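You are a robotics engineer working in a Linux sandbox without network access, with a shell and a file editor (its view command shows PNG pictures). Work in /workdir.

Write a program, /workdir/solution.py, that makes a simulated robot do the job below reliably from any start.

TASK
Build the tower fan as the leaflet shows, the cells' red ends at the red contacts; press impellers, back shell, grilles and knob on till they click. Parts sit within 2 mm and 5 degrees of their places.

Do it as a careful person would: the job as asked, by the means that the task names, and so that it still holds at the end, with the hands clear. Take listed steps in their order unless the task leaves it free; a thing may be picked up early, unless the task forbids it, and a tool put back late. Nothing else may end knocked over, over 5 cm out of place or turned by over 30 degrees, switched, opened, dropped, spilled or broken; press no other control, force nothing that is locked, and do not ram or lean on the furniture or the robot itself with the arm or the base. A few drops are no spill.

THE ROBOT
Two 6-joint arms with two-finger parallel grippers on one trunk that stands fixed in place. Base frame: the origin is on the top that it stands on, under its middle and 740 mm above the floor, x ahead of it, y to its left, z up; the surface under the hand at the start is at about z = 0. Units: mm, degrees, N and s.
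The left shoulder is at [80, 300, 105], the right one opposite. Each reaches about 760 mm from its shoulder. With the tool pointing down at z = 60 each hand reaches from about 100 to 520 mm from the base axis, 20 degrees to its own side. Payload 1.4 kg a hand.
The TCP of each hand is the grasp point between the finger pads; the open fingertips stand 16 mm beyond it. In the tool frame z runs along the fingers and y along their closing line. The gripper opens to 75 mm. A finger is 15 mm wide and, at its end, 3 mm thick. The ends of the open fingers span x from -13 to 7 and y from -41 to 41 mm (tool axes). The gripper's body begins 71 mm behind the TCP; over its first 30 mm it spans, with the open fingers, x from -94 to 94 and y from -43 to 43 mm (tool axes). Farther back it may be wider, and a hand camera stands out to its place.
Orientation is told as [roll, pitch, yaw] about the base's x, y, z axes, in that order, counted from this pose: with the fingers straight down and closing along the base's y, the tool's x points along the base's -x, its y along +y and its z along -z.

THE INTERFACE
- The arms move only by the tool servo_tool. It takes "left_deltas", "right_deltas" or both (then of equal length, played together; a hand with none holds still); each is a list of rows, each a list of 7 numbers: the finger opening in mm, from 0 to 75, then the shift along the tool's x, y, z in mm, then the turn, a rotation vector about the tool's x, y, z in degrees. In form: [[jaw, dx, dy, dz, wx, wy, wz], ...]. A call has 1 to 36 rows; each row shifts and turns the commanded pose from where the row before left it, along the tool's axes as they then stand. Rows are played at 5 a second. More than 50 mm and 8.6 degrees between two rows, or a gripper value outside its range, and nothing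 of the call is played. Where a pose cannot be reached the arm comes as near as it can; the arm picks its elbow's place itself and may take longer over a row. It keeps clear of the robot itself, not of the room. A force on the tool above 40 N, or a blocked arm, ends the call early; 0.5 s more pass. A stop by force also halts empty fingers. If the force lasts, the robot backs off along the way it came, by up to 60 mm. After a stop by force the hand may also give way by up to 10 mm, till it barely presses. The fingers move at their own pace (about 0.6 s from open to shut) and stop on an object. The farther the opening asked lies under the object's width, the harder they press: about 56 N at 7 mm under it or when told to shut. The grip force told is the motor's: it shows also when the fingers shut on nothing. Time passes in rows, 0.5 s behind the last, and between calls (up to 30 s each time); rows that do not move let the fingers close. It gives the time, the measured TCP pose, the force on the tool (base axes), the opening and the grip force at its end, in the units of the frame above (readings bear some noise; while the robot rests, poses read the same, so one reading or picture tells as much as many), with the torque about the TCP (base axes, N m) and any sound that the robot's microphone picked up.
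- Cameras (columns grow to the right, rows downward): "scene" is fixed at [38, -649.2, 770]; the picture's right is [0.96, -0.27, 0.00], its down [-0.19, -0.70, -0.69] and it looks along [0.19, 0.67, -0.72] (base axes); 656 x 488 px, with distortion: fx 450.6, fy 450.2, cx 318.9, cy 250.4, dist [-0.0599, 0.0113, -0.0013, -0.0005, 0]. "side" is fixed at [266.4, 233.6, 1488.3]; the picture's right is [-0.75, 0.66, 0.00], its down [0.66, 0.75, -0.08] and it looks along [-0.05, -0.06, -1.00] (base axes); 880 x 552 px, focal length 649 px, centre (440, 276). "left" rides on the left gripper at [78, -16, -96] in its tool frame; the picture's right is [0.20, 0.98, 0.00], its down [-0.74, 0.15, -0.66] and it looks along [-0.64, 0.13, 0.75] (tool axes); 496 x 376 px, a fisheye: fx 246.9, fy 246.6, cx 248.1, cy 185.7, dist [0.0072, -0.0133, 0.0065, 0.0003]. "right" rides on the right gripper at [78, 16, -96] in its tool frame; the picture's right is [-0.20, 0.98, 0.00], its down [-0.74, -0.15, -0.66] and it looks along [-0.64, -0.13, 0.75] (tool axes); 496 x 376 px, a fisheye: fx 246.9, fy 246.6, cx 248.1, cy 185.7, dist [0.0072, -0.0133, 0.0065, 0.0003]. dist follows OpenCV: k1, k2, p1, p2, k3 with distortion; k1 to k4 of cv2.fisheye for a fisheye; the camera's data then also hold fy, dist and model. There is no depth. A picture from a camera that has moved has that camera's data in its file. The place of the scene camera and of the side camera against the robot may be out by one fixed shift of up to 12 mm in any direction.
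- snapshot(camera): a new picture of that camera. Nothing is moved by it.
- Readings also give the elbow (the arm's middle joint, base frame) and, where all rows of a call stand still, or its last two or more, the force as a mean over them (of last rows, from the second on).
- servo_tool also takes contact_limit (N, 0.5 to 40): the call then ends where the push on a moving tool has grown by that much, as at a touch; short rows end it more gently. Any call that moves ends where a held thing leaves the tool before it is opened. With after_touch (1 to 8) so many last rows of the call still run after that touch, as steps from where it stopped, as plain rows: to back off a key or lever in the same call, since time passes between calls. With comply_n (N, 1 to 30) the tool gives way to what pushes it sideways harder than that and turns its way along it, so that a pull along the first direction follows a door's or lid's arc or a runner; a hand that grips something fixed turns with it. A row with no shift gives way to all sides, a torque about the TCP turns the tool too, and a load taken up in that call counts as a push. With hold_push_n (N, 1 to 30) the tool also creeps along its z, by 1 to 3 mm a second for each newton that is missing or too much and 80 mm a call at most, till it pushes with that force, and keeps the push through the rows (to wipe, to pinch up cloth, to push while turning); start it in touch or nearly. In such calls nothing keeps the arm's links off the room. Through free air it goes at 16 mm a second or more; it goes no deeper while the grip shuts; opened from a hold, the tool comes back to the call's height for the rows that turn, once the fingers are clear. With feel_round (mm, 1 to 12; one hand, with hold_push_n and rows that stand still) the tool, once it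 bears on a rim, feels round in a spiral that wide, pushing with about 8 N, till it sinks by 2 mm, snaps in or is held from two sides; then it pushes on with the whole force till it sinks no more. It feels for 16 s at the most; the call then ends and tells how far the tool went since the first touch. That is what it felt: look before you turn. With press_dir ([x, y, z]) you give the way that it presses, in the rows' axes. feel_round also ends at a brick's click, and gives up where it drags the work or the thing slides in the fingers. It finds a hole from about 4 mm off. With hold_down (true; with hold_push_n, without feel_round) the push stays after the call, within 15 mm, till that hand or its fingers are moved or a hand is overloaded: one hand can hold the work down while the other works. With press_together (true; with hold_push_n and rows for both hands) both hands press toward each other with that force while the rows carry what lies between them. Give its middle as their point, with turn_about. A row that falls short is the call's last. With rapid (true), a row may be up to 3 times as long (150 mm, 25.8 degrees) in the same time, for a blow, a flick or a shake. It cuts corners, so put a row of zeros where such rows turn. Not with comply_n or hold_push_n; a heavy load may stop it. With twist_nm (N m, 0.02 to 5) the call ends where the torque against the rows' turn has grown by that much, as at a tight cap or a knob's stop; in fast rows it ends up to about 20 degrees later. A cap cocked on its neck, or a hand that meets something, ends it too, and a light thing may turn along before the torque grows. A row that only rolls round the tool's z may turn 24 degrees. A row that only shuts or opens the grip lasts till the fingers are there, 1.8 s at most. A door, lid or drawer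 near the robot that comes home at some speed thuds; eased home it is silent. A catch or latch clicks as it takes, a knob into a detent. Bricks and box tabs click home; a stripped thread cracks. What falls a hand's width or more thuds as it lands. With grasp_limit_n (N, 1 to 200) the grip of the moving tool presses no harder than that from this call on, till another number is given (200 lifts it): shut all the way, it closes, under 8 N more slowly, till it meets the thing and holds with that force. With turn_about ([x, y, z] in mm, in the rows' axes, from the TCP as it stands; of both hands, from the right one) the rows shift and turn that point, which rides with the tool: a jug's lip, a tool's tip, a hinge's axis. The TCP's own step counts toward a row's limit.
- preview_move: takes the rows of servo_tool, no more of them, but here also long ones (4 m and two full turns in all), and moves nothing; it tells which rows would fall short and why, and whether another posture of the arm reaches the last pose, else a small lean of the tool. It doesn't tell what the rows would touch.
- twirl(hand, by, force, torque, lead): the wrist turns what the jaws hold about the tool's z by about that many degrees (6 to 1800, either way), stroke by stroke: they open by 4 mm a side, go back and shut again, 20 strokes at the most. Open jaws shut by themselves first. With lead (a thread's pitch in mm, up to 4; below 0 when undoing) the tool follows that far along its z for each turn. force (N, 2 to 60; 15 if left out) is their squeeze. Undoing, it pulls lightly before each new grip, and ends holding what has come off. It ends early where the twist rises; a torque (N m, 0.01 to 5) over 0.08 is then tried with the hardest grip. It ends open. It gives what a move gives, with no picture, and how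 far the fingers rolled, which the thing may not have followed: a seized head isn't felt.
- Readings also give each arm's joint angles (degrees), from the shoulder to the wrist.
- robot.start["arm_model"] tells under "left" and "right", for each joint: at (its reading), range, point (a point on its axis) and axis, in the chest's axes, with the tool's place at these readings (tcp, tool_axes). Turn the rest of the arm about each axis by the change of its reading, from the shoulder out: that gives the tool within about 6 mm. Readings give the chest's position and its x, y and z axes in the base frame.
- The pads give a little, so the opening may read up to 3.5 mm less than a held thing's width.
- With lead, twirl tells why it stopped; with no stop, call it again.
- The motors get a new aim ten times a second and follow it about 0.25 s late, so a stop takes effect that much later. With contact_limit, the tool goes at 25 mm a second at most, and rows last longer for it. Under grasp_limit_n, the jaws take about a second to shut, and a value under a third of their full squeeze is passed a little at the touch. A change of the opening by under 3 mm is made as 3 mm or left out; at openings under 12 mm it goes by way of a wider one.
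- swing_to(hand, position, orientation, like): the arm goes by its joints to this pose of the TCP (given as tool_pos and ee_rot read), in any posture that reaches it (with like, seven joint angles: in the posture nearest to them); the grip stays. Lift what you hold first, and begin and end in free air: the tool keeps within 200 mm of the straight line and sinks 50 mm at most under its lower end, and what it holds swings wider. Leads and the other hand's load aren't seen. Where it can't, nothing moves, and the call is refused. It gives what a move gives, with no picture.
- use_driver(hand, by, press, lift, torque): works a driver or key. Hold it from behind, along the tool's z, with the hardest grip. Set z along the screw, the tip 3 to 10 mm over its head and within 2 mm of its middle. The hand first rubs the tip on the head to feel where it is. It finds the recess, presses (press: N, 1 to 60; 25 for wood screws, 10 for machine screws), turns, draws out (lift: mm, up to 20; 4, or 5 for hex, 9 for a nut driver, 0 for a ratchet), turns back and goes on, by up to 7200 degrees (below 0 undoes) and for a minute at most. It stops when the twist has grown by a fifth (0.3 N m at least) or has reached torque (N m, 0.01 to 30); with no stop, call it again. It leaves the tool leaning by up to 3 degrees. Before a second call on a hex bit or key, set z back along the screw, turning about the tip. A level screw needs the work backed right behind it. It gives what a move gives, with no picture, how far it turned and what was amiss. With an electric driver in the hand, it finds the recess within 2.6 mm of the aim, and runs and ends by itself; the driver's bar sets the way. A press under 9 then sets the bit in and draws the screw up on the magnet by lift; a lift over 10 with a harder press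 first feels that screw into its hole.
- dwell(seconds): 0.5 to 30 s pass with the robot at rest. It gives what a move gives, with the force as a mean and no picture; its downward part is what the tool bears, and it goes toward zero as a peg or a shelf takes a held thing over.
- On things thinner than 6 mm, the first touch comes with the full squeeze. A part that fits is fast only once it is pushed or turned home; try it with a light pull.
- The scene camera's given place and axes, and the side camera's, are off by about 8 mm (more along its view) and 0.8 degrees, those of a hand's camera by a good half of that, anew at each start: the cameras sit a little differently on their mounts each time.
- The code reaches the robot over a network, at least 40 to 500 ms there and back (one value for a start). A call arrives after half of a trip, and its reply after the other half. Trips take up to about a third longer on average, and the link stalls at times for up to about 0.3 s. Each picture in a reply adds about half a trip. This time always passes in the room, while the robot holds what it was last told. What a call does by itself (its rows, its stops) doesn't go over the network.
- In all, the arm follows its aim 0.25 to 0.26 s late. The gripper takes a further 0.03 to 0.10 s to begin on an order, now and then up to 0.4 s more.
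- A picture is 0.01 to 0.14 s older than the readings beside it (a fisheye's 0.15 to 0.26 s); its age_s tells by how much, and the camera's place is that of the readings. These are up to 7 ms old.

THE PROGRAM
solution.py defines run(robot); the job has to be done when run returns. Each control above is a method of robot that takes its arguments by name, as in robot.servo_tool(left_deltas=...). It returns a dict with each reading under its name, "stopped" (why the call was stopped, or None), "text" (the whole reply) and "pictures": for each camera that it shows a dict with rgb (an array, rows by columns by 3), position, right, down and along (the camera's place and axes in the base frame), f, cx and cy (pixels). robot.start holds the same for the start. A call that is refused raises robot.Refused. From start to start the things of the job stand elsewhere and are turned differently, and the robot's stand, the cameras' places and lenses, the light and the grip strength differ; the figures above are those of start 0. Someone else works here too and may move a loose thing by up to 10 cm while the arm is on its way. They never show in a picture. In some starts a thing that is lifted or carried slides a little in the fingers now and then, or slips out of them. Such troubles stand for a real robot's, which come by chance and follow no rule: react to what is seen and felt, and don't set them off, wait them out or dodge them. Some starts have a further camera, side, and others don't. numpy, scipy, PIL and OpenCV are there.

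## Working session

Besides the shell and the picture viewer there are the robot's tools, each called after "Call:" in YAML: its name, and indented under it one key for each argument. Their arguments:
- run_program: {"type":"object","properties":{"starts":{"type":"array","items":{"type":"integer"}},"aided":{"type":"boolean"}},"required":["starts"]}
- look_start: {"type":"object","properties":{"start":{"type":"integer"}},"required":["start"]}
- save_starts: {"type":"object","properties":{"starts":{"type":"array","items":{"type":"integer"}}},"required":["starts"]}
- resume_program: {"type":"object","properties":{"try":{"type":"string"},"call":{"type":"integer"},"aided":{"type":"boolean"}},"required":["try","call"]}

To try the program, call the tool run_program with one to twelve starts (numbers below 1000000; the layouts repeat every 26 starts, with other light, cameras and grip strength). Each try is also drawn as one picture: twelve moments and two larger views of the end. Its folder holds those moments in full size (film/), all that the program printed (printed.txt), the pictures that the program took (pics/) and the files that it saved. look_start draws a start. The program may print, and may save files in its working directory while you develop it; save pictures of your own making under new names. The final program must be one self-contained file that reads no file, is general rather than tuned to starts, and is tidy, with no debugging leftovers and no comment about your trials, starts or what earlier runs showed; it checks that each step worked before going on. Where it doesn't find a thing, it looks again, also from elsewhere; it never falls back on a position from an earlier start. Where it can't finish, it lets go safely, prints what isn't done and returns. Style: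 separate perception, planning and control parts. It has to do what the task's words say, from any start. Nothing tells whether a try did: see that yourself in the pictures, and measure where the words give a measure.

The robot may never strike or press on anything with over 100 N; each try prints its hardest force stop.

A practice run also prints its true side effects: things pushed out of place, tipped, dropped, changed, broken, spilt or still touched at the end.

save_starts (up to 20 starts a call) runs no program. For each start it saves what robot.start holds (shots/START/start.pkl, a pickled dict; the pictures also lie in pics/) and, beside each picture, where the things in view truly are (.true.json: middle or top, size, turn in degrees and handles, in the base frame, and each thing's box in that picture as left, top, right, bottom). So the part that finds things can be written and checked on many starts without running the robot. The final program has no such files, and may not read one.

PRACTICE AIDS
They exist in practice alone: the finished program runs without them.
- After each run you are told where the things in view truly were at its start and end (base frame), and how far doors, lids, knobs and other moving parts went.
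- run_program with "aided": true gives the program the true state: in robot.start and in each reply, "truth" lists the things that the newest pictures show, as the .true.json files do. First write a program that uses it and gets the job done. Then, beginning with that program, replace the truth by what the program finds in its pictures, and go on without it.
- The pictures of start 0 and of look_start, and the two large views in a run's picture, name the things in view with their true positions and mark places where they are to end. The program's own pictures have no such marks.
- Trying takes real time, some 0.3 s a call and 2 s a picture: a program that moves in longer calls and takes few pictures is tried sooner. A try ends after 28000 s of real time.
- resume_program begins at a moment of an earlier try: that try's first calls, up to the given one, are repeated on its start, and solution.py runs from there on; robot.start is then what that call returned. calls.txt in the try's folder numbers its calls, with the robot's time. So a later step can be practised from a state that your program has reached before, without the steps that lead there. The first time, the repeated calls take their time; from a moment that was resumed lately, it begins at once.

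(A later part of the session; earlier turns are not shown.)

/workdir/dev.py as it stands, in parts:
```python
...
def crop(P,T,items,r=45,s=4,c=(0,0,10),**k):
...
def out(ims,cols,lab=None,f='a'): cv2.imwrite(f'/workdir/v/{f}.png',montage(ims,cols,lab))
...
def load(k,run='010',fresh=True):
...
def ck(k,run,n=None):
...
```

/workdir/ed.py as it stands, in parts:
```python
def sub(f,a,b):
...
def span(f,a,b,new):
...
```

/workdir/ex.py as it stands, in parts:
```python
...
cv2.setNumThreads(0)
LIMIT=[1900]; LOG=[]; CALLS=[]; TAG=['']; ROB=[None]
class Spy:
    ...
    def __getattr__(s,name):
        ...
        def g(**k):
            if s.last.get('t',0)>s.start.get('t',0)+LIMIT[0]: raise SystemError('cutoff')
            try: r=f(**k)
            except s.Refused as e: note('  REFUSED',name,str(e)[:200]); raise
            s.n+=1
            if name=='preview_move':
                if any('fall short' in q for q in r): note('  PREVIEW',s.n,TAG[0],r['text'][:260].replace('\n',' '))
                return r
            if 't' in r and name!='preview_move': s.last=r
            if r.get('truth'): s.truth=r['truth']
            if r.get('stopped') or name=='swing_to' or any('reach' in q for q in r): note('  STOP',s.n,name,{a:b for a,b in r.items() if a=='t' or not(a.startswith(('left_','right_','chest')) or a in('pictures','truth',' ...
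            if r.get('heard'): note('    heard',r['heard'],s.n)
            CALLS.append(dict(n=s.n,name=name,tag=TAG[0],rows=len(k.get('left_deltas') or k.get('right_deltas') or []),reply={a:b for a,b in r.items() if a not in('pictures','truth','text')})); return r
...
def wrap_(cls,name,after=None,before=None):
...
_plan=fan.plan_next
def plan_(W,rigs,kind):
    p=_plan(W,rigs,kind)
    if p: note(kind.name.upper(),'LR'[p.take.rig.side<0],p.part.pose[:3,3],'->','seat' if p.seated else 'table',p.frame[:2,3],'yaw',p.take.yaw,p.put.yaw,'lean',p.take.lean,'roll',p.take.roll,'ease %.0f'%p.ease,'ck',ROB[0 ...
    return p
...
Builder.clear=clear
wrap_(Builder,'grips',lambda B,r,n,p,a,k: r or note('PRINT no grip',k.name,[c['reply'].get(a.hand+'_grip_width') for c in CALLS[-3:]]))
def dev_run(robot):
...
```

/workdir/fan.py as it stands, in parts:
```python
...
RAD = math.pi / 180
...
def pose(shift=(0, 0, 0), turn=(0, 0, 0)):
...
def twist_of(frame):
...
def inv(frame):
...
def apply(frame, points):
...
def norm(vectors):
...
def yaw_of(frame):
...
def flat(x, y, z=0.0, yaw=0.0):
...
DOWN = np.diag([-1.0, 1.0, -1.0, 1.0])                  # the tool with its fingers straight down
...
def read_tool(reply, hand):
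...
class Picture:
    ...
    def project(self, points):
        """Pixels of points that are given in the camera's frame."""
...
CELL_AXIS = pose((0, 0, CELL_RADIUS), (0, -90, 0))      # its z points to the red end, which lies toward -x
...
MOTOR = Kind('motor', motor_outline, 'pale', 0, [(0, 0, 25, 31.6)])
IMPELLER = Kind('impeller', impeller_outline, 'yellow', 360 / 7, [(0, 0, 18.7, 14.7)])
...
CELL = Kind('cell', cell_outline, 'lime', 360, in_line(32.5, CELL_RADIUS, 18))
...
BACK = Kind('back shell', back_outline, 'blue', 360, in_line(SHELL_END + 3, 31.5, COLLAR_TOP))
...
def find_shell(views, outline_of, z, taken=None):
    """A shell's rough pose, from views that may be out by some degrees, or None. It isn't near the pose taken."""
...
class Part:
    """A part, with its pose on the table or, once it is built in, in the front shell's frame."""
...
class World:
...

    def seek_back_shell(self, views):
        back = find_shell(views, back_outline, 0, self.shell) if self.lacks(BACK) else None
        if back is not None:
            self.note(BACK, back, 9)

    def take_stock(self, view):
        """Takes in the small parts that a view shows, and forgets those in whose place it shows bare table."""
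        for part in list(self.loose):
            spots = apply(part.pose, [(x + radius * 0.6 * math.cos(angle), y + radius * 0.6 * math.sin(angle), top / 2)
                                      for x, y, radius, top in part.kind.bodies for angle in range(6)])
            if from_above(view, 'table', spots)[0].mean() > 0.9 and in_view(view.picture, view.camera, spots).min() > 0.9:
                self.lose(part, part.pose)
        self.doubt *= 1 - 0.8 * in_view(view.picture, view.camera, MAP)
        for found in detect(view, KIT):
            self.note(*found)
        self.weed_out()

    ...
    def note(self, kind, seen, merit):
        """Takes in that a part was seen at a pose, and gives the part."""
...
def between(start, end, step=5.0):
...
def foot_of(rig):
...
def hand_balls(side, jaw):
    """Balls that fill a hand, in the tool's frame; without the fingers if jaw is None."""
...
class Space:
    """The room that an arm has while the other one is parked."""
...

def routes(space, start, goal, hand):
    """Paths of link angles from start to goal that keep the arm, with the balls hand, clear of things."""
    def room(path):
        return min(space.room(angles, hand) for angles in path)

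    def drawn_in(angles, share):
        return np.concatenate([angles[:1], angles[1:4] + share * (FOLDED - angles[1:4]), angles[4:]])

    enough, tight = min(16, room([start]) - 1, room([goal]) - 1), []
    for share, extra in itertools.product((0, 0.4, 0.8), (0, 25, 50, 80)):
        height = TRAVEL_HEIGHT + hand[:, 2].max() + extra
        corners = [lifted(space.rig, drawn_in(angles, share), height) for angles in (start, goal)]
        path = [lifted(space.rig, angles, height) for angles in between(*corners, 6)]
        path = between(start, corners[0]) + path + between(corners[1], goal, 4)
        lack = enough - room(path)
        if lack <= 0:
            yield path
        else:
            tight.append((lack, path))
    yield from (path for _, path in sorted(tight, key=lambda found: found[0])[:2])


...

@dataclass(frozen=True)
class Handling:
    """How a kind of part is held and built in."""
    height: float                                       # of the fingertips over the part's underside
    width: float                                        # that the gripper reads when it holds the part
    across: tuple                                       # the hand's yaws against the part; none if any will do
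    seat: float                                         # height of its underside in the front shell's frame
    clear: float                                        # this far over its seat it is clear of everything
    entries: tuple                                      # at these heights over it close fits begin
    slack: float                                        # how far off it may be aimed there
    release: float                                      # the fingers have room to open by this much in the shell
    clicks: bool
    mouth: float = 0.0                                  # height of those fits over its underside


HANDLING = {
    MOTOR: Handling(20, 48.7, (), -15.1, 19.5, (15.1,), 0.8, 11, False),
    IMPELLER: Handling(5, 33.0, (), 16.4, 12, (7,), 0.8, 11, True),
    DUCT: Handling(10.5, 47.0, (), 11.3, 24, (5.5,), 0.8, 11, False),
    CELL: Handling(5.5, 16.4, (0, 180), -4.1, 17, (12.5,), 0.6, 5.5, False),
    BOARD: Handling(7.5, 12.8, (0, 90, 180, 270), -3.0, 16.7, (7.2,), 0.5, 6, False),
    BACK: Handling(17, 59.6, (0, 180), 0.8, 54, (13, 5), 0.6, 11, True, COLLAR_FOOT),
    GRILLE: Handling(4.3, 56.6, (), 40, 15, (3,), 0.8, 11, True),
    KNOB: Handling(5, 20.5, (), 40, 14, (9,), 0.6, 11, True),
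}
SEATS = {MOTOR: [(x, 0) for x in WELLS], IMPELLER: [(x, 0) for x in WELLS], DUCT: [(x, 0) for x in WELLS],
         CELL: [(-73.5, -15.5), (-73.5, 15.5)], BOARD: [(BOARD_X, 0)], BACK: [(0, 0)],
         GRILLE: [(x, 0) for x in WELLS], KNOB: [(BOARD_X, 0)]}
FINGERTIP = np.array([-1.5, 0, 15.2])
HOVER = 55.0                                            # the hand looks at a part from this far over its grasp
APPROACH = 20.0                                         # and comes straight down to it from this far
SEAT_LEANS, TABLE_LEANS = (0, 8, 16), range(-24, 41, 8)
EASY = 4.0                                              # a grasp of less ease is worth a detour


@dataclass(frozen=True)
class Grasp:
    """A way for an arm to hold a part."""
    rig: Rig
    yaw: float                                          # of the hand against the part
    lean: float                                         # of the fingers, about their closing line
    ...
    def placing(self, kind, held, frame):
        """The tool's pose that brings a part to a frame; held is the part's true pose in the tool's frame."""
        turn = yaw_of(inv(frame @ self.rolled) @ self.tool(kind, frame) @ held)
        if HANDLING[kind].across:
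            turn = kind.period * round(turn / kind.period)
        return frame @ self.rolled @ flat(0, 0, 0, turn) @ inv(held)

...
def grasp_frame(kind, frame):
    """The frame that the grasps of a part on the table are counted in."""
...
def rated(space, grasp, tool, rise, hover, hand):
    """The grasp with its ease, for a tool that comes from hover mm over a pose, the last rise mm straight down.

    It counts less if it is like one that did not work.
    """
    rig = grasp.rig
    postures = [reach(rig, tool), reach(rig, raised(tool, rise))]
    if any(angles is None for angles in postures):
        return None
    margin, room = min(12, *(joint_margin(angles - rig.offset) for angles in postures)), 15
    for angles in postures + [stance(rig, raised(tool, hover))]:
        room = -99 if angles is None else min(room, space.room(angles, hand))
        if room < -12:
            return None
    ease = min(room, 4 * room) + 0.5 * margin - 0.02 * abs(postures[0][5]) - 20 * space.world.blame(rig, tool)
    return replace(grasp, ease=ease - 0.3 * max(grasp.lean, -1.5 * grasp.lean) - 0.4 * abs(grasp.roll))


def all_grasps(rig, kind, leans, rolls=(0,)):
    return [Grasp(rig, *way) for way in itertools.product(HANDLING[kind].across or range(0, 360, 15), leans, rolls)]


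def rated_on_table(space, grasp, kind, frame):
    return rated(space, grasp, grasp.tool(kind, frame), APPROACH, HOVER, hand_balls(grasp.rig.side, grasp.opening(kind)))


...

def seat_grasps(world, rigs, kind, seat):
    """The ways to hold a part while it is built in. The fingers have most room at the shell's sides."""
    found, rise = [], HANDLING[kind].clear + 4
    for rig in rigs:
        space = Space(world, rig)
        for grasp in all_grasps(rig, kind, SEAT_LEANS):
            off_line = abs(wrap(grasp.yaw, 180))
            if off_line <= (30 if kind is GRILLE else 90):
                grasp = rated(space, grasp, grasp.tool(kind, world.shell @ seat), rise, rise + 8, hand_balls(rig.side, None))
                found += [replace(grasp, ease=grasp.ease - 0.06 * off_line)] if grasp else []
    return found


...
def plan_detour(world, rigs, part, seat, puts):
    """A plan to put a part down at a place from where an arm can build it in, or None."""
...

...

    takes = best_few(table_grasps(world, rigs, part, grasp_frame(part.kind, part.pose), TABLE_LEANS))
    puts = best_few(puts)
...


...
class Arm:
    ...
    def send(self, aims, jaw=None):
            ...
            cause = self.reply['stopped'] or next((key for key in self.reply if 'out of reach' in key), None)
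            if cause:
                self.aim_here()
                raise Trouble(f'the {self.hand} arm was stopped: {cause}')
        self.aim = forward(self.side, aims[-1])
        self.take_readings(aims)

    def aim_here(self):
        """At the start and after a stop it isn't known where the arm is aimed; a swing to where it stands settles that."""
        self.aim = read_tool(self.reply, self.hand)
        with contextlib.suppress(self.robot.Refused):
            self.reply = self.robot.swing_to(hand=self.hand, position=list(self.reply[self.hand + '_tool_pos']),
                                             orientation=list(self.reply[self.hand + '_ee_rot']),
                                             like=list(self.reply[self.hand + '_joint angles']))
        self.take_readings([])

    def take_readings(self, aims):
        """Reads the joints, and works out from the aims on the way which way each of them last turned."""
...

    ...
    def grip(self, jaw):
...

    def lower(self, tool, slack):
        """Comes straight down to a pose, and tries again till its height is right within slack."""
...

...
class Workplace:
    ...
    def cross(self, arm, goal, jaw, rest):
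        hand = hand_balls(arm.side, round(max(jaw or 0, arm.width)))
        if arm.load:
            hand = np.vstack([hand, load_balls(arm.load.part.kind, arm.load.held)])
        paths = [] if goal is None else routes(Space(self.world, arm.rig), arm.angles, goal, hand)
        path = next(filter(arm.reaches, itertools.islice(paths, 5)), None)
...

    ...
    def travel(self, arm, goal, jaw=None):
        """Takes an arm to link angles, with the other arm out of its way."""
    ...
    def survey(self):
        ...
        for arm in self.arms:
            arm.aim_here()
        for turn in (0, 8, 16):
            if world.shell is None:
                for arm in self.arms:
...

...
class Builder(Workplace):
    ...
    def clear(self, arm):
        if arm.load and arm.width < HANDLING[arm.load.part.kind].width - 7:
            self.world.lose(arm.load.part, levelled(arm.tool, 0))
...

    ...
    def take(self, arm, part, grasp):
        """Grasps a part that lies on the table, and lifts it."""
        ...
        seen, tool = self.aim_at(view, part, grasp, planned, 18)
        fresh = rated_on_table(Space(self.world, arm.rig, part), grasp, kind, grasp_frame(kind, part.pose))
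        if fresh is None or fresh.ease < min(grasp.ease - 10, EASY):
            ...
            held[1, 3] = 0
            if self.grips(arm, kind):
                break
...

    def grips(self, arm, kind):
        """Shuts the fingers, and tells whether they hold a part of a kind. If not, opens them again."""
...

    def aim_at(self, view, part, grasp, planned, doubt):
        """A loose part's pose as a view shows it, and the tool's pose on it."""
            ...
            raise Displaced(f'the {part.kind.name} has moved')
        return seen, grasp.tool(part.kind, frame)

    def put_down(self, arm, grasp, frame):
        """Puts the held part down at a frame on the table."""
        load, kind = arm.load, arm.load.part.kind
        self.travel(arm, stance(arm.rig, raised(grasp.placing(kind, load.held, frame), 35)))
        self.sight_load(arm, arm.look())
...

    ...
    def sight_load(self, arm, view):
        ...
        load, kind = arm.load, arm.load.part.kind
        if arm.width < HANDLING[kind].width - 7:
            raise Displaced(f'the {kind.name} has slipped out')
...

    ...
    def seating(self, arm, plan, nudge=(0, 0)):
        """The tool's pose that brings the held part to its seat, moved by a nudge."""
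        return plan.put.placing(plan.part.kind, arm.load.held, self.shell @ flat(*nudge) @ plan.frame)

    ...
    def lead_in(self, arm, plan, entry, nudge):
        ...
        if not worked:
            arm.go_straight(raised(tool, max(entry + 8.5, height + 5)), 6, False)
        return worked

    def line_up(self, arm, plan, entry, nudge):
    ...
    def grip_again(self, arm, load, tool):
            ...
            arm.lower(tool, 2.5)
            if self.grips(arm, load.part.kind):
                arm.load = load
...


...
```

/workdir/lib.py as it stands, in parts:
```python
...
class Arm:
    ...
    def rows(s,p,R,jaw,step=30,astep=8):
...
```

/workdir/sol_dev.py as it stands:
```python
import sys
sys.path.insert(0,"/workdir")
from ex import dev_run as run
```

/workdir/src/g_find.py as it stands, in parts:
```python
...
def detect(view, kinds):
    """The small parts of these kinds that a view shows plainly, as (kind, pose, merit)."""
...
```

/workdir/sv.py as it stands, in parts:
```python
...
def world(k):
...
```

```bash
cd /workdir && export OMP_NUM_THREADS=1 && cp sol_dev.py solution.py && cat src/g_find.py && cat > t1.py <<'E'
from dev import *
rigs,V,D=load(26,'023',False); ims=[]; lab=[]
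for v in V:
    if v.tag=='look_further' and v.n>470:
        T=inv(v.camera)@flat(352,250,0,-91); u=v.picture.project(apply(T,(0,0,9)))
        if 20<u[0]<476 and 20<u[1]<356 and norm(T[:3,3])<380:
            f=[(s[:3,3].round(0),round(m,2)) for k,s,m in detect(v,[CELL])]; print(v.n,round(norm(T[:3,3])),f)
            ims.append(crop(v.picture,T,[],r=60,s=2.6)); lab.append(str(v.n))
out(ims[:12],6,lab)
E
python3 t1.py
```

```text
# ===================================================== perception: finding the parts

CRADLE_HEIGHT = 8.0                                     # a cell may lie in a cradle


@functools.lru_cache(24)
def colour_masks(picture):
    """Which pixels have the table's colour, and which that of some part."""
    light = np.log(picture.rgb + 8)
    tone = np.stack([light[..., 1], light[..., 1] - light[..., 0], light[..., 2] - light[..., 1]], -1)
    brown = (picture.hidden == 0) & (abs(tone[..., 1] + 0.15) < 0.15) & (abs(tone[..., 2] + 0.2) < 0.14)
    table = np.median(tone[brown][::7], 0) if brown.sum() > 3000 else np.array([4.65, -0.13, -0.15])
    bright, green, blue = (tone - table).transpose(2, 0, 1)
    return {'table': (abs(bright) < 0.45) & (abs(green) < 0.1) & (abs(blue) < 0.11),
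            'pale': (bright > 0.22) & (blue > 0.02) & (blue < 0.4) & (green > 0) & (green < 0.35),
            'slate': (bright < -0.2) & (abs(green + blue - 0.37) < 0.22) & (abs(green - blue) < 0.2),
            'yellow': (blue < -0.4) & (green < 0.12) & (green > -0.35),
            'lime': (blue < -0.17) & (green > 0.14) & (bright > 0.15),
            'leaf': (green > 0.35) & (blue < 0.05) & (bright < 0.4),
            'blue': green + blue > 0.7}


def from_above(view, colour, places):
    """Which of the places show the colour, and which are in plain sight."""
    points = apply(inv(view.camera), places)
    pixels = view.picture.project(points)
    plain = (view.picture.lookup(view.picture.hidden, pixels) == 0) & (points[..., 2] > 0)
    return view.picture.lookup(colour_masks(view.picture)[colour], pixels) & plain, plain


def grid(centre, half, cell, z):
    steps = cell * np.arange(-round(half / cell), round(half / cell) + 1)
    return np.stack(np.broadcast_arrays(centre[0] + steps[:, None], centre[1] + steps, z), -1)


def spread_over(values, kernel):
    return cv2.filter2D(values.astype(np.float32), -1, kernel.astype(np.float32), borderType=cv2.BORDER_CONSTANT)


def blue_bars(view):
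    """Rough poses of the blue bars of a shell's size in a view, the likeliest first."""
    places, patch = grid(view.camera[:2, 3], 450, 6, 30), grid((0, 0), SHELL_END + 30, 6, 0)
    blue, plain = from_above(view, 'blue', places)
    if blue.sum() < 70:
        return []
    yaws, scores = np.arange(0, 180, 6), []
    for yaw in yaws:
        along, across, _ = abs(patch @ rot((0, 0, yaw))).transpose(2, 0, 1)
        inside, around = (along < SHELL_END) & (across < SHELL_HALF), (along < SHELL_END + 25) & (across < 50)
        scores.append(spread_over(blue, 2.7 * inside - around) - spread_over(plain, 0.7 * inside))
    best, which = np.max(scores, 0), np.argmax(scores, 0)
    bars = []
    while len(bars) < 2 and best.max() > 60:
        at = np.unravel_index(best.argmax(), best.shape)
        bars.append(flat(*places[at][:2], 0, yaws[which[at]]))
        local = apply(inv(bars[-1]), places)
        best[(abs(local[..., 0]) < 2 * SHELL_END) & (abs(local[..., 1]) < 55)] = 0
    return bars


def fit_bar(view, outline_of, guesses, spread=(25, 15, 12, 3, 3, 5)):
    """The best fit of a shell's outline, starting from each of some rough poses."""
    world = inv(view.camera)
    rough = [fit_outline(view.picture, outline_of, world @ guess, spread, (14, 11, 8, 6, 4, 3), coarseness=3)
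             for guess in guesses]
    best = max(rough, key=lambda fit: fit.matched * fit.support)
    return fit_outline(view.picture, outline_of, best.seen_at, spread, (6, 4, 3, 2))


def find_shell(views, outline_of, z, taken=None):
    """A shell's rough pose, from views that may be out by some degrees, or None. It isn't near the pose taken."""
    found = []
    for view in sorted(views, key=lambda view: -colour_masks(view.picture)['blue'].sum()):
        for bar in blue_bars(view):
            if taken is not None and abs((inv(taken) @ bar)[1, 3]) < 45:
                continue
            fit = fit_bar(view, outline_of, [bar @ flat(x, 0, z, yaw) for yaw in (0, 180) for x in (0, -30, 30)])
            if fit.support > 0.8 and fit.shown > 0.3:
                found.append((fit.shown * fit.support ** 8, levelled(view.camera @ fit.seen_at, z)))
                if fit.support > 0.92 and fit.shown > 0.5:
                    return found[-1][1]
    return max(found, key=lambda item: item[0])[1] if found else None


def sight_front_shell(view, shell, widely):
    """A fit of the empty front shell near its known pose, or None."""
    shifts = itertools.product((0, -25, 25), (0, -20, 20)) if widely else [(0, 0)]
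    fit = fit_bar(view, front_outline, [shell @ flat(x, y) for x, y in shifts])
    near = norm((view.camera @ fit.seen_at - shell)[:3, 3]) < (45 if widely else 15)
    return fit if near and fit.support > 0.72 and fit.shown > 0.2 else None


def levelled(frame, z):
    return flat(frame[0, 3], frame[1, 3], z, yaw_of(frame))


def sight(view, kind, guess, doubt, yaws=(0,), hidden=None):
    """The best fit of a part that lies level, within doubt mm of the guess and turned by one of the yaws."""
    picture, world = view.picture, inv(view.camera)
    hidden = picture.hidden if hidden is None else hidden
    if kind is BACK:
        return fit_bar(view, kind.outline, [guess], (doubt, doubt, 3, 1, 1, 3))
    reach = doubt * picture.focal[0] / norm((world @ guess)[:3, 3])
    starts = sorted((seek(picture, kind.outline, world @ guess @ flat(0, 0, 0, yaw), reach, hidden) for yaw in yaws),
                    key=lambda start: -start[0])
    fits = [fit_outline(picture, kind.outline, world @ levelled(view.camera @ start, guess[2, 3]),
                        (doubt, doubt, 1 + doubt / 6, 0.4, 0.4, 8), (5, 4, 3, 2, 2), hidden, start)
            for _, start in starts[:2]]
    return max(fits, key=lambda fit: fit.support)


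def blobs(view, colour, inner, outer, z, least):
    """Places where a ring or spot of the colour, with these radii and at that height, stands out."""
    places = grid(view.camera[:2, 3], 340, 3.5, z)
    (coloured, plain), (table, _) = from_above(view, colour, places), from_above(view, 'table', places)
    radius = norm(grid((0, 0), outer + 30, 3.5, 0))
    within, around, beyond = (radius >= inner) & (radius <= outer), abs(radius - outer - 14) < 4, radius > outer + 16

    def share(mask, kernel):
        return spread_over(mask, kernel) / (spread_over(plain, kernel) + 0.05 * kernel.sum())

    likely = (spread_over(plain, within) > 0.6 * within.sum()) & (share(table, beyond) > 0.15)
    score = cv2.GaussianBlur((share(coloured, within) - 1.2 * share(coloured, around)) * likely, (0, 0), 0.7)
    return places[(score > least) & (score >= cv2.dilate(score, (radius < outer + 6).astype(np.uint8))), :2]


# Kinds that look alike from afar, and the inner radius, outer radius, height and least contrast of their spot.
SPOTS = [((MOTOR, DUCT, GRILLE), 14, 25, 22, 0.17), ((KNOB,), 0, 11, 12, 0.5), ((IMPELLER,), 0, 16, 7, 0.35),
         ((CELL,), 0, 16, 12, 0.25), ((BOARD,), 0, 20, 1, 0.2)]


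def detect(view, kinds):
    """The small parts of these kinds that a view shows plainly, as (kind, pose, merit)."""
    found = []
    for alike, *spot in SPOTS:
        if not set(alike) & set(kinds):
            continue
        for x, y in blobs(view, alike[0].colour, *spot):
            tries = [(kind, sight(view, kind, flat(x, y, CRADLE_HEIGHT / 2 * (kind is CELL)), 12,
                                  np.arange(0, kind.period or 1, 10))) for kind in alike]
            kind, fit = max(tries, key=lambda tried: tried[1].support)
            seen = view.camera @ fit.seen_at
            if kind in kinds and fit.support > 0.7 and fit.shown > 0.6 and abs(seen[2, 3]) < 12 and tilt_of(seen) < 3:
                found.append((kind, seen, fit.support ** 3 * fit.shown * 200 / norm(fit.seen_at[:3, 3])))
    return found


483 252 [(array([296., 188.,   8.]), np.float64(0.48)), (array([352., 249.,   0.]), np.float64(0.38))]
487 238 [(array([297., 183.,   7.]), np.float64(0.52)), (array([352., 250.,  -1.]), np.float64(0.81))]
490 252 [(array([354., 252.,   2.]), np.float64(0.26))]
506 267 [(array([304., 179.,   4.]), np.float64(0.33)), (array([353., 250.,   0.]), np.float64(0.53)), (array([353., 251.,   0.]), np.float64(0.56))]
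522 220 [(array([353., 252.,  -1.]), np.float64(0.38))]
554 333 [(array([295., 201.,   5.]), np.float64(0.33))]
576 219 []
```

View /workdir/v/a.png

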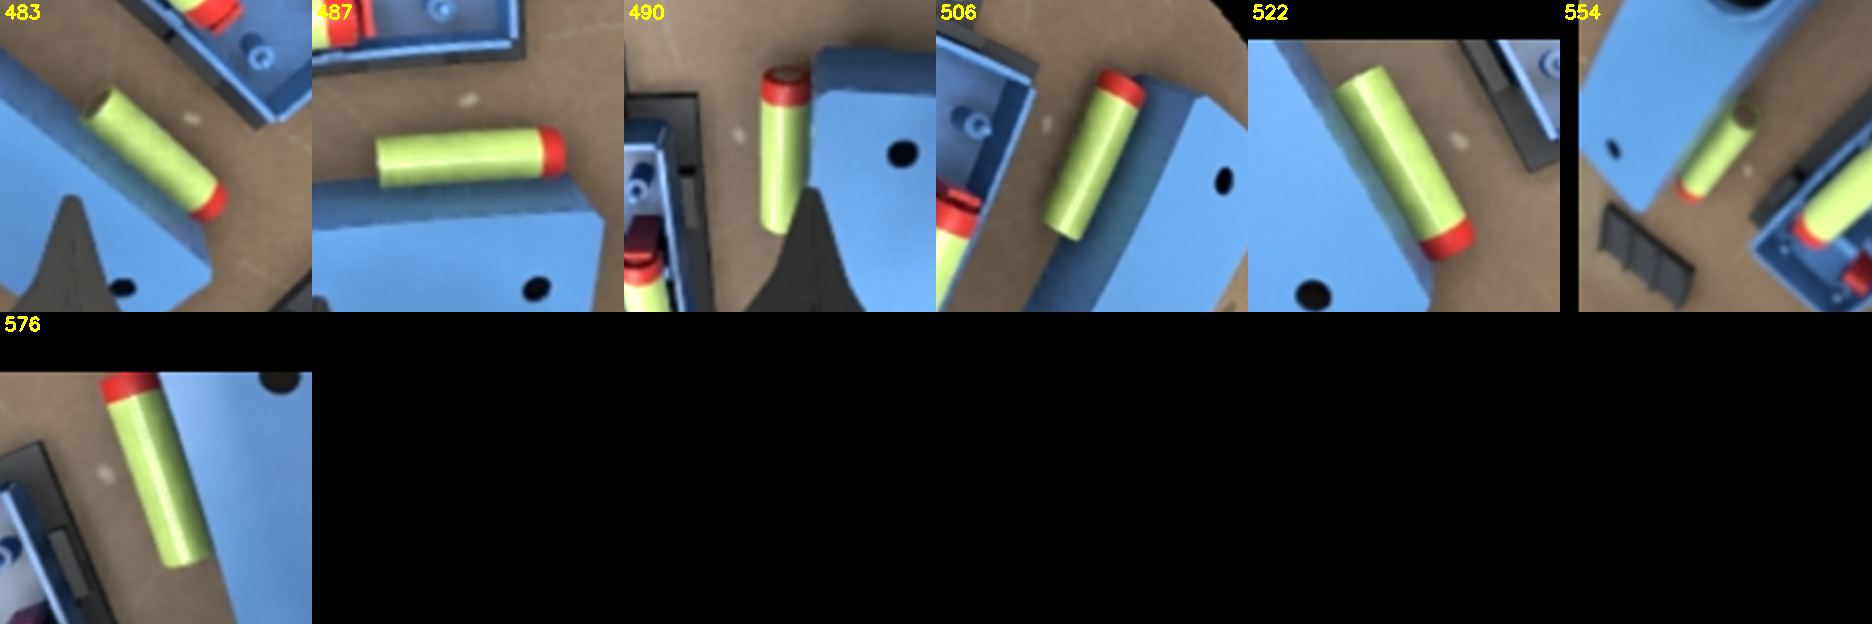

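```bash
cd /workdir && export OMP_NUM_THREADS=1 && cat > t1.py <<'E'
from ed import *
import re
span('l_grasp.py',"SEAT_LEANS, TABLE_LEANS","EASY =","""SEAT_LEANS, TABLE_LEANS = (0, 8, 16), range(-32, 41, 8)
CELL_LENGTH = 63.0                                      # as the gripper reads it
""")
span('l_grasp.py','''@dataclass(frozen=True)
class Grasp:''','''@dataclass(frozen=True)
class Plan:''','''@dataclass(frozen=True)
class Grasp:
    """A way for an arm to hold a kind of part."""
    rig: Rig
    kind: Kind
    yaw: float                                          # of the hand against the part
    lean: float                                         # of the fingers, about their closing line
    roll: float = 0.0                                   # of the hand round a cell's axis
    shift: tuple = (0, 0)                               # of the hand from the part's middle
    ease: float = 0.0

    @property
    def rolled(self):
        return CELL_AXIS @ flat(0, 0, 0, self.roll) @ inv(CELL_AXIS)

    @property
    def width(self):
        return CELL_LENGTH if self.kind is CELL and self.yaw % 180 else HANDLING[self.kind].width

    @property
    def opening(self):
        return min(75.0, self.width + 20 - 0.5 * abs(self.roll))

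    def tool(self, frame):
        """The tool's pose on a part that lies at a level frame."""
        height = HANDLING[self.kind].height + 4 * abs(math.sin(self.lean * RAD)) + 0.05 * abs(self.roll)
        tips = frame @ self.rolled @ flat(0, 0, height, self.yaw) @ flat(*self.shift)
        return tips @ DOWN @ pose(turn=(0, -self.lean, 0)) @ pose(-FINGERTIP)

    def placing(self, held, frame):
        """The tool's pose that brings a part to a frame; held is the part's true pose in the tool's frame."""
        turn = yaw_of(inv(frame @ self.rolled) @ self.tool(frame) @ held)
        if HANDLING[self.kind].across:
            turn = self.kind.period * round(turn / self.kind.period)
        return frame @ self.rolled @ flat(0, 0, 0, turn) @ inv(held)

    def off_middle(self):
        """The grasp shifted in each way that the fingers allow."""
        aside = 3 if self.opening - self.width > 15 else 0
        return [replace(self, shift=(x, y)) for x in (-5, 5) for y in {-aside, aside}]


''')
sub('l_grasp.py',"""    return replace(grasp, ease=ease - 0.3 * max(grasp.lean, -1.5 * grasp.lean) - 0.4 * abs(grasp.roll))
""","""    oddness = 0.3 * max(grasp.lean, -1.5 * grasp.lean) + 0.4 * (abs(grasp.roll) + norm(grasp.shift))
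    return replace(grasp, ease=ease - oddness - 5 * (grasp.width == CELL_LENGTH))
""")
span('l_grasp.py',"def all_grasps(","def seat_grasps(",'''def all_grasps(rig, kind, leans):
    return [Grasp(rig, kind, yaw, lean) for yaw in HANDLING[kind].across or range(0, 360, 15) for lean in leans]


def rated_on_table(space, grasp, frame):
    return rated(space, grasp, grasp.tool(frame), APPROACH, HOVER, hand_balls(grasp.rig.side, grasp.opening))


def table_grasps(world, rigs, part, frame, leans, off_middle=False):
    """The ways to take a part from a frame on the table, or to put it there.

    A cell on the bare table may also be held with the hand rolled round it, or by its ends.
    """
    found = []
    for rig in (rig for rig in rigs if norm(frame[:2, 3] - foot_of(rig)) < 720):
        space, grasps = Space(world, rig, part), all_grasps(rig, part.kind, leans)
        if part.kind is CELL and frame[2, 3] == 0:
            grasps += ([replace(grasp, roll=roll) for grasp in grasps for roll in (-20, -10, 10, 20)]
                       + [replace(grasp, yaw=grasp.yaw + 90) for grasp in grasps])
        if off_middle and frame[2, 3] == 0:
            grasps += [shifted for grasp in grasps if not grasp.roll for shifted in grasp.off_middle()]
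        found += [rated_on_table(space, grasp, frame) for grasp in grasps]
    return list(filter(None, found))


''')
sub('l_grasp.py',"grasp.tool(kind, world.shell @ seat)","grasp.tool(world.shell @ seat)")
sub('l_grasp.py',"grasp_frame(part.kind, part.pose), TABLE_LEANS))","grasp_frame(part.kind, part.pose), TABLE_LEANS, True))")
s=open('src/n_job.py').read()
s=s.replace(".tool(kind, ",".tool(").replace(".tool(part.kind, ",".tool(").replace(".placing(kind, ",".placing(").replace(".placing(plan.part.kind, ",".placing(").replace("grasp.opening(kind)","grasp.opening")
s=s.replace("part), grasp, kind, grasp_frame","part), grasp, grasp_frame")
s=s.replace("arm.width < HANDLING[arm.load.part.kind].width - 7","arm.width < arm.load.grasp.width - 7").replace("arm.width < HANDLING[kind].width - 7","arm.width < load.grasp.width - 7")
s=s.replace("self.grips(arm, kind)","arm.grips(grasp.width)").replace("self.grips(arm, load.part.kind)","arm.grips(load.grasp.width)")
s=s.replace("        load, kind = arm.load, arm.load.part.kind\n        self.travel(","        load = arm.load\n        self.travel(")
open('src/n_job.py','w').write(s)
span('n_job.py',"    def grips(self, arm, kind):","    def aim_at","")
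sub('m_arm.py',"    def lower(self, tool, slack):",'''    def grips(self, width):
        """Shuts the fingers, and tells whether they hold a thing of a width. If not, opens them again."""
        opening = self.jaw
        self.grip(0)
        holding = abs(self.width - width) < 3.5
        if not holding:
            self.grip(opening)
        return holding

    def lower(self, tool, slack):''')
sub('m_arm.py',"""            if cause:
                self.aim_here()
""","""            if cause:
                self.aim = read_tool(self.reply, self.hand)
                self.aim_here()
""")
span('m_arm.py',"    def aim_here(self):","    def take_readings",'''    def aim_here(self):
        """Where the arm is aimed isn't told, and drifts from the sum of its rows. A swing to where it stands settles it."""
        here, hand = self.reply, self.hand
        with contextlib.suppress(self.robot.Refused):
            self.reply = self.robot.swing_to(hand=hand, position=list(here[hand + '_tool_pos']),
                                             orientation=list(here[hand + '_ee_rot']), like=list(here[hand + '_joint angles']))
            self.aim = read_tool(here, hand)
        self.take_readings([])

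''')
sub('n_job.py',"""        hand = hand_balls(arm.side, round(max(jaw or 0, arm.width)))
""","""        arm.aim_here()
        hand = hand_balls(arm.side, round(max(jaw or 0, arm.width)))
""")
sub('n_job.py',"arm.angles, goal, hand)","arm.angles, goal, hand, 3 if arm.load else 5.5)")
sub('n_job.py',"""height + 5)), 6, False)
""","""height + 5)), 6, False)
            arm.aim_here()
""")
sub('k_plan.py','''def routes(space, start, goal, hand):
    """Paths of link angles from start to goal that keep the arm, with the balls hand, clear of things."""''','''def routes(space, start, goal, hand, step):
    """Paths of link angles, a step apart, from start to goal that keep the arm, with the balls hand, clear of things."""''')
sub('k_plan.py',"between(*corners, 6)]","between(*corners, step)]")
sub('k_plan.py',"between(start, corners[0]) + path + between(corners[1], goal, 4)","between(start, corners[0], step) + path + between(corners[1], goal, 0.75 * step)")
span('h_world.py',"    def seek_back_shell(self, views):","    def take_stock",'''    def seek_back_shell(self, views):
        back = find_shell(views, back_outline, 0, self.shell)
        if back is not None and not any(part.kind is BACK for part in self.built):
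            self.loose = [part for part in self.loose if part.kind is not BACK] + [Part(BACK, back, 9)]

''')
s=open('ex.py').read()
s=s.replace("LIMIT=[1900]","LIMIT=[3000]").replace("or name=='swing_to' or","or").replace("wrap_(Builder,'grips',lambda B,r,n,p,a,k: r or note('PRINT no grip',k.name,","wrap_(Arm,'grips',lambda a,r,n,p,w: r or note('PRINT no grip',w,")
s=s.replace("'roll',p.take.roll,","'roll',p.take.roll,p.take.shift if any(p.take.shift) else '',")
open('ex.py','w').write(s)
E
python3 t1.py && ./build.sh && grep -n "kind" src/n_job.py | sed -n '/put_down/,+6p' | head; python3 -m pyflakes fan.py 2>/dev/null; cat > t1.py <<'E'
from dev import *
import ex
def pl(W,rigs,kind):
    t=time.time(); p=ex._plan(W,rigs,kind); print(p and (p.part.pose[:3,3],p.take.rig.side,p.take.yaw,p.take.lean,p.take.roll,p.take.shift,round(p.take.ease),p.seated,p.frame[:2,3],round(p.ease)),round(time.time()-t,1)); return p
B=ck(47,'023',247); pl(B['world'],B['rigs'],IMPELLER)
B=ck(48,'023',70); W=B['world']; W.loose=[p for p in W.loose if p.kind is not MOTOR or p.pose[0,3]>550]; pl(W,B['rigs'],MOTOR)
rigs,V,D=load(26,'023',False); B=ck(26,'023',485); W=B['world']; W.loose=[p for p in W.loose if p.kind is not CELL]
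for v in V:
    if v.n in(483,487,490):
        W.seek_back_shell([v]); W.take_stock(v); print(v.n,[twist_of(p.pose).round(0) for p in W.loose if p.kind in(BACK,CELL)])
pl(W,B['rigs'],CELL)
E
python3 t1.py
```

```text
200:            self.put_down(arm, arm.load.grasp, grasp_frame(arm.load.part.kind, arm.load.part.pose))
213:        kind, planned = part.kind, grasp_frame(part.kind, part.pose)
218:        fresh = rated_on_table(Space(self.world, arm.rig, part), grasp, grasp_frame(kind, part.pose))
220:            raise Displaced(f'there is less room round the {kind.name} than it seemed')
224:            arm.lower(raised(tool, lift), 1.1 if kind is CELL else 2)
231:            raise Trouble(f'the fingers do not shut on the {kind.name}')
242:            raise Displaced(f'the {part.kind.name} is not where it was')
(array([132.09, 373.54,   0.  ]), 1, 345, -16, 0.0, (5, 3), -8, False, array([180., 464.]), -9) 17.7
(array([597.97, 501.9 ,   0.  ]), 1, 330, 40, 0.0, (-5, -3), -22, False, array([260., -32.]), -21) 11.0
483 [array([390., 137.,   0.,   0.,   0., -91.]), array([352., 249.,   0.,   0.,   0., -91.])]
487 [array([389., 137.,   0.,   0.,   0., -91.]), array([352., 250.,   0.,   0.,   0., -91.])]
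490 [array([389., 137.,   0.,   0.,   0., -91.]), array([352., 250.,   0.,   0.,   0., -91.])]
(array([352.47, 250.45,   0.  ]), 1, 90, 32, 0.0, (-5, 0), -6, False, array([340., 448.]), -9) 15.7
```

```bash
cd /workdir && ls && wc -l src/*.py fan.py && cat build.sh && cat sol_dev.py
```

```text
__pycache__
aimfit.py
bias.py
bk.py
bk2.py
bk3.py
build.sh
cache
cellx.py
cellx2.py
cellx3.py
cl.py
cz.py
dev.py
ed.py
ex.py
fan.py
hv.py
i1.pkl
i2.pkl
ins.py
lib.py
low.py
mont.py
o1.txt
o2.txt
old
pics
plantest.py
plot.py
probe.py
probe_b.pkl
pt0.txt
pt1.txt
pt2.txt
runs
seq.py
shells.pkl
shots
sol_dev.py
sol_survey.py
solution.py
src
src_bak_018
src_bak_019
start0
stops.py
summ.sh
sv.py
t.py
t1.py
truths.py
v
why.py
z.py
    99 src/a_head.py
    75 src/b_kin.py
   119 src/c_pic.py
   193 src/d_shapes.py
   109 src/e_fit.py
   104 src/f_rig.py
   147 src/g_find.py
   298 src/h_world.py
   197 src/k_plan.py
   238 src/l_grasp.py
   217 src/m_arm.py
   425 src/n_job.py
  2221 fan.py
  4442 total
#!/bin/bash
cd /workdir && cat src/*.py > fan.py && python3 -c "import fan"
import sys
sys.path.insert(0,"/workdir")
from ex import dev_run as run
```

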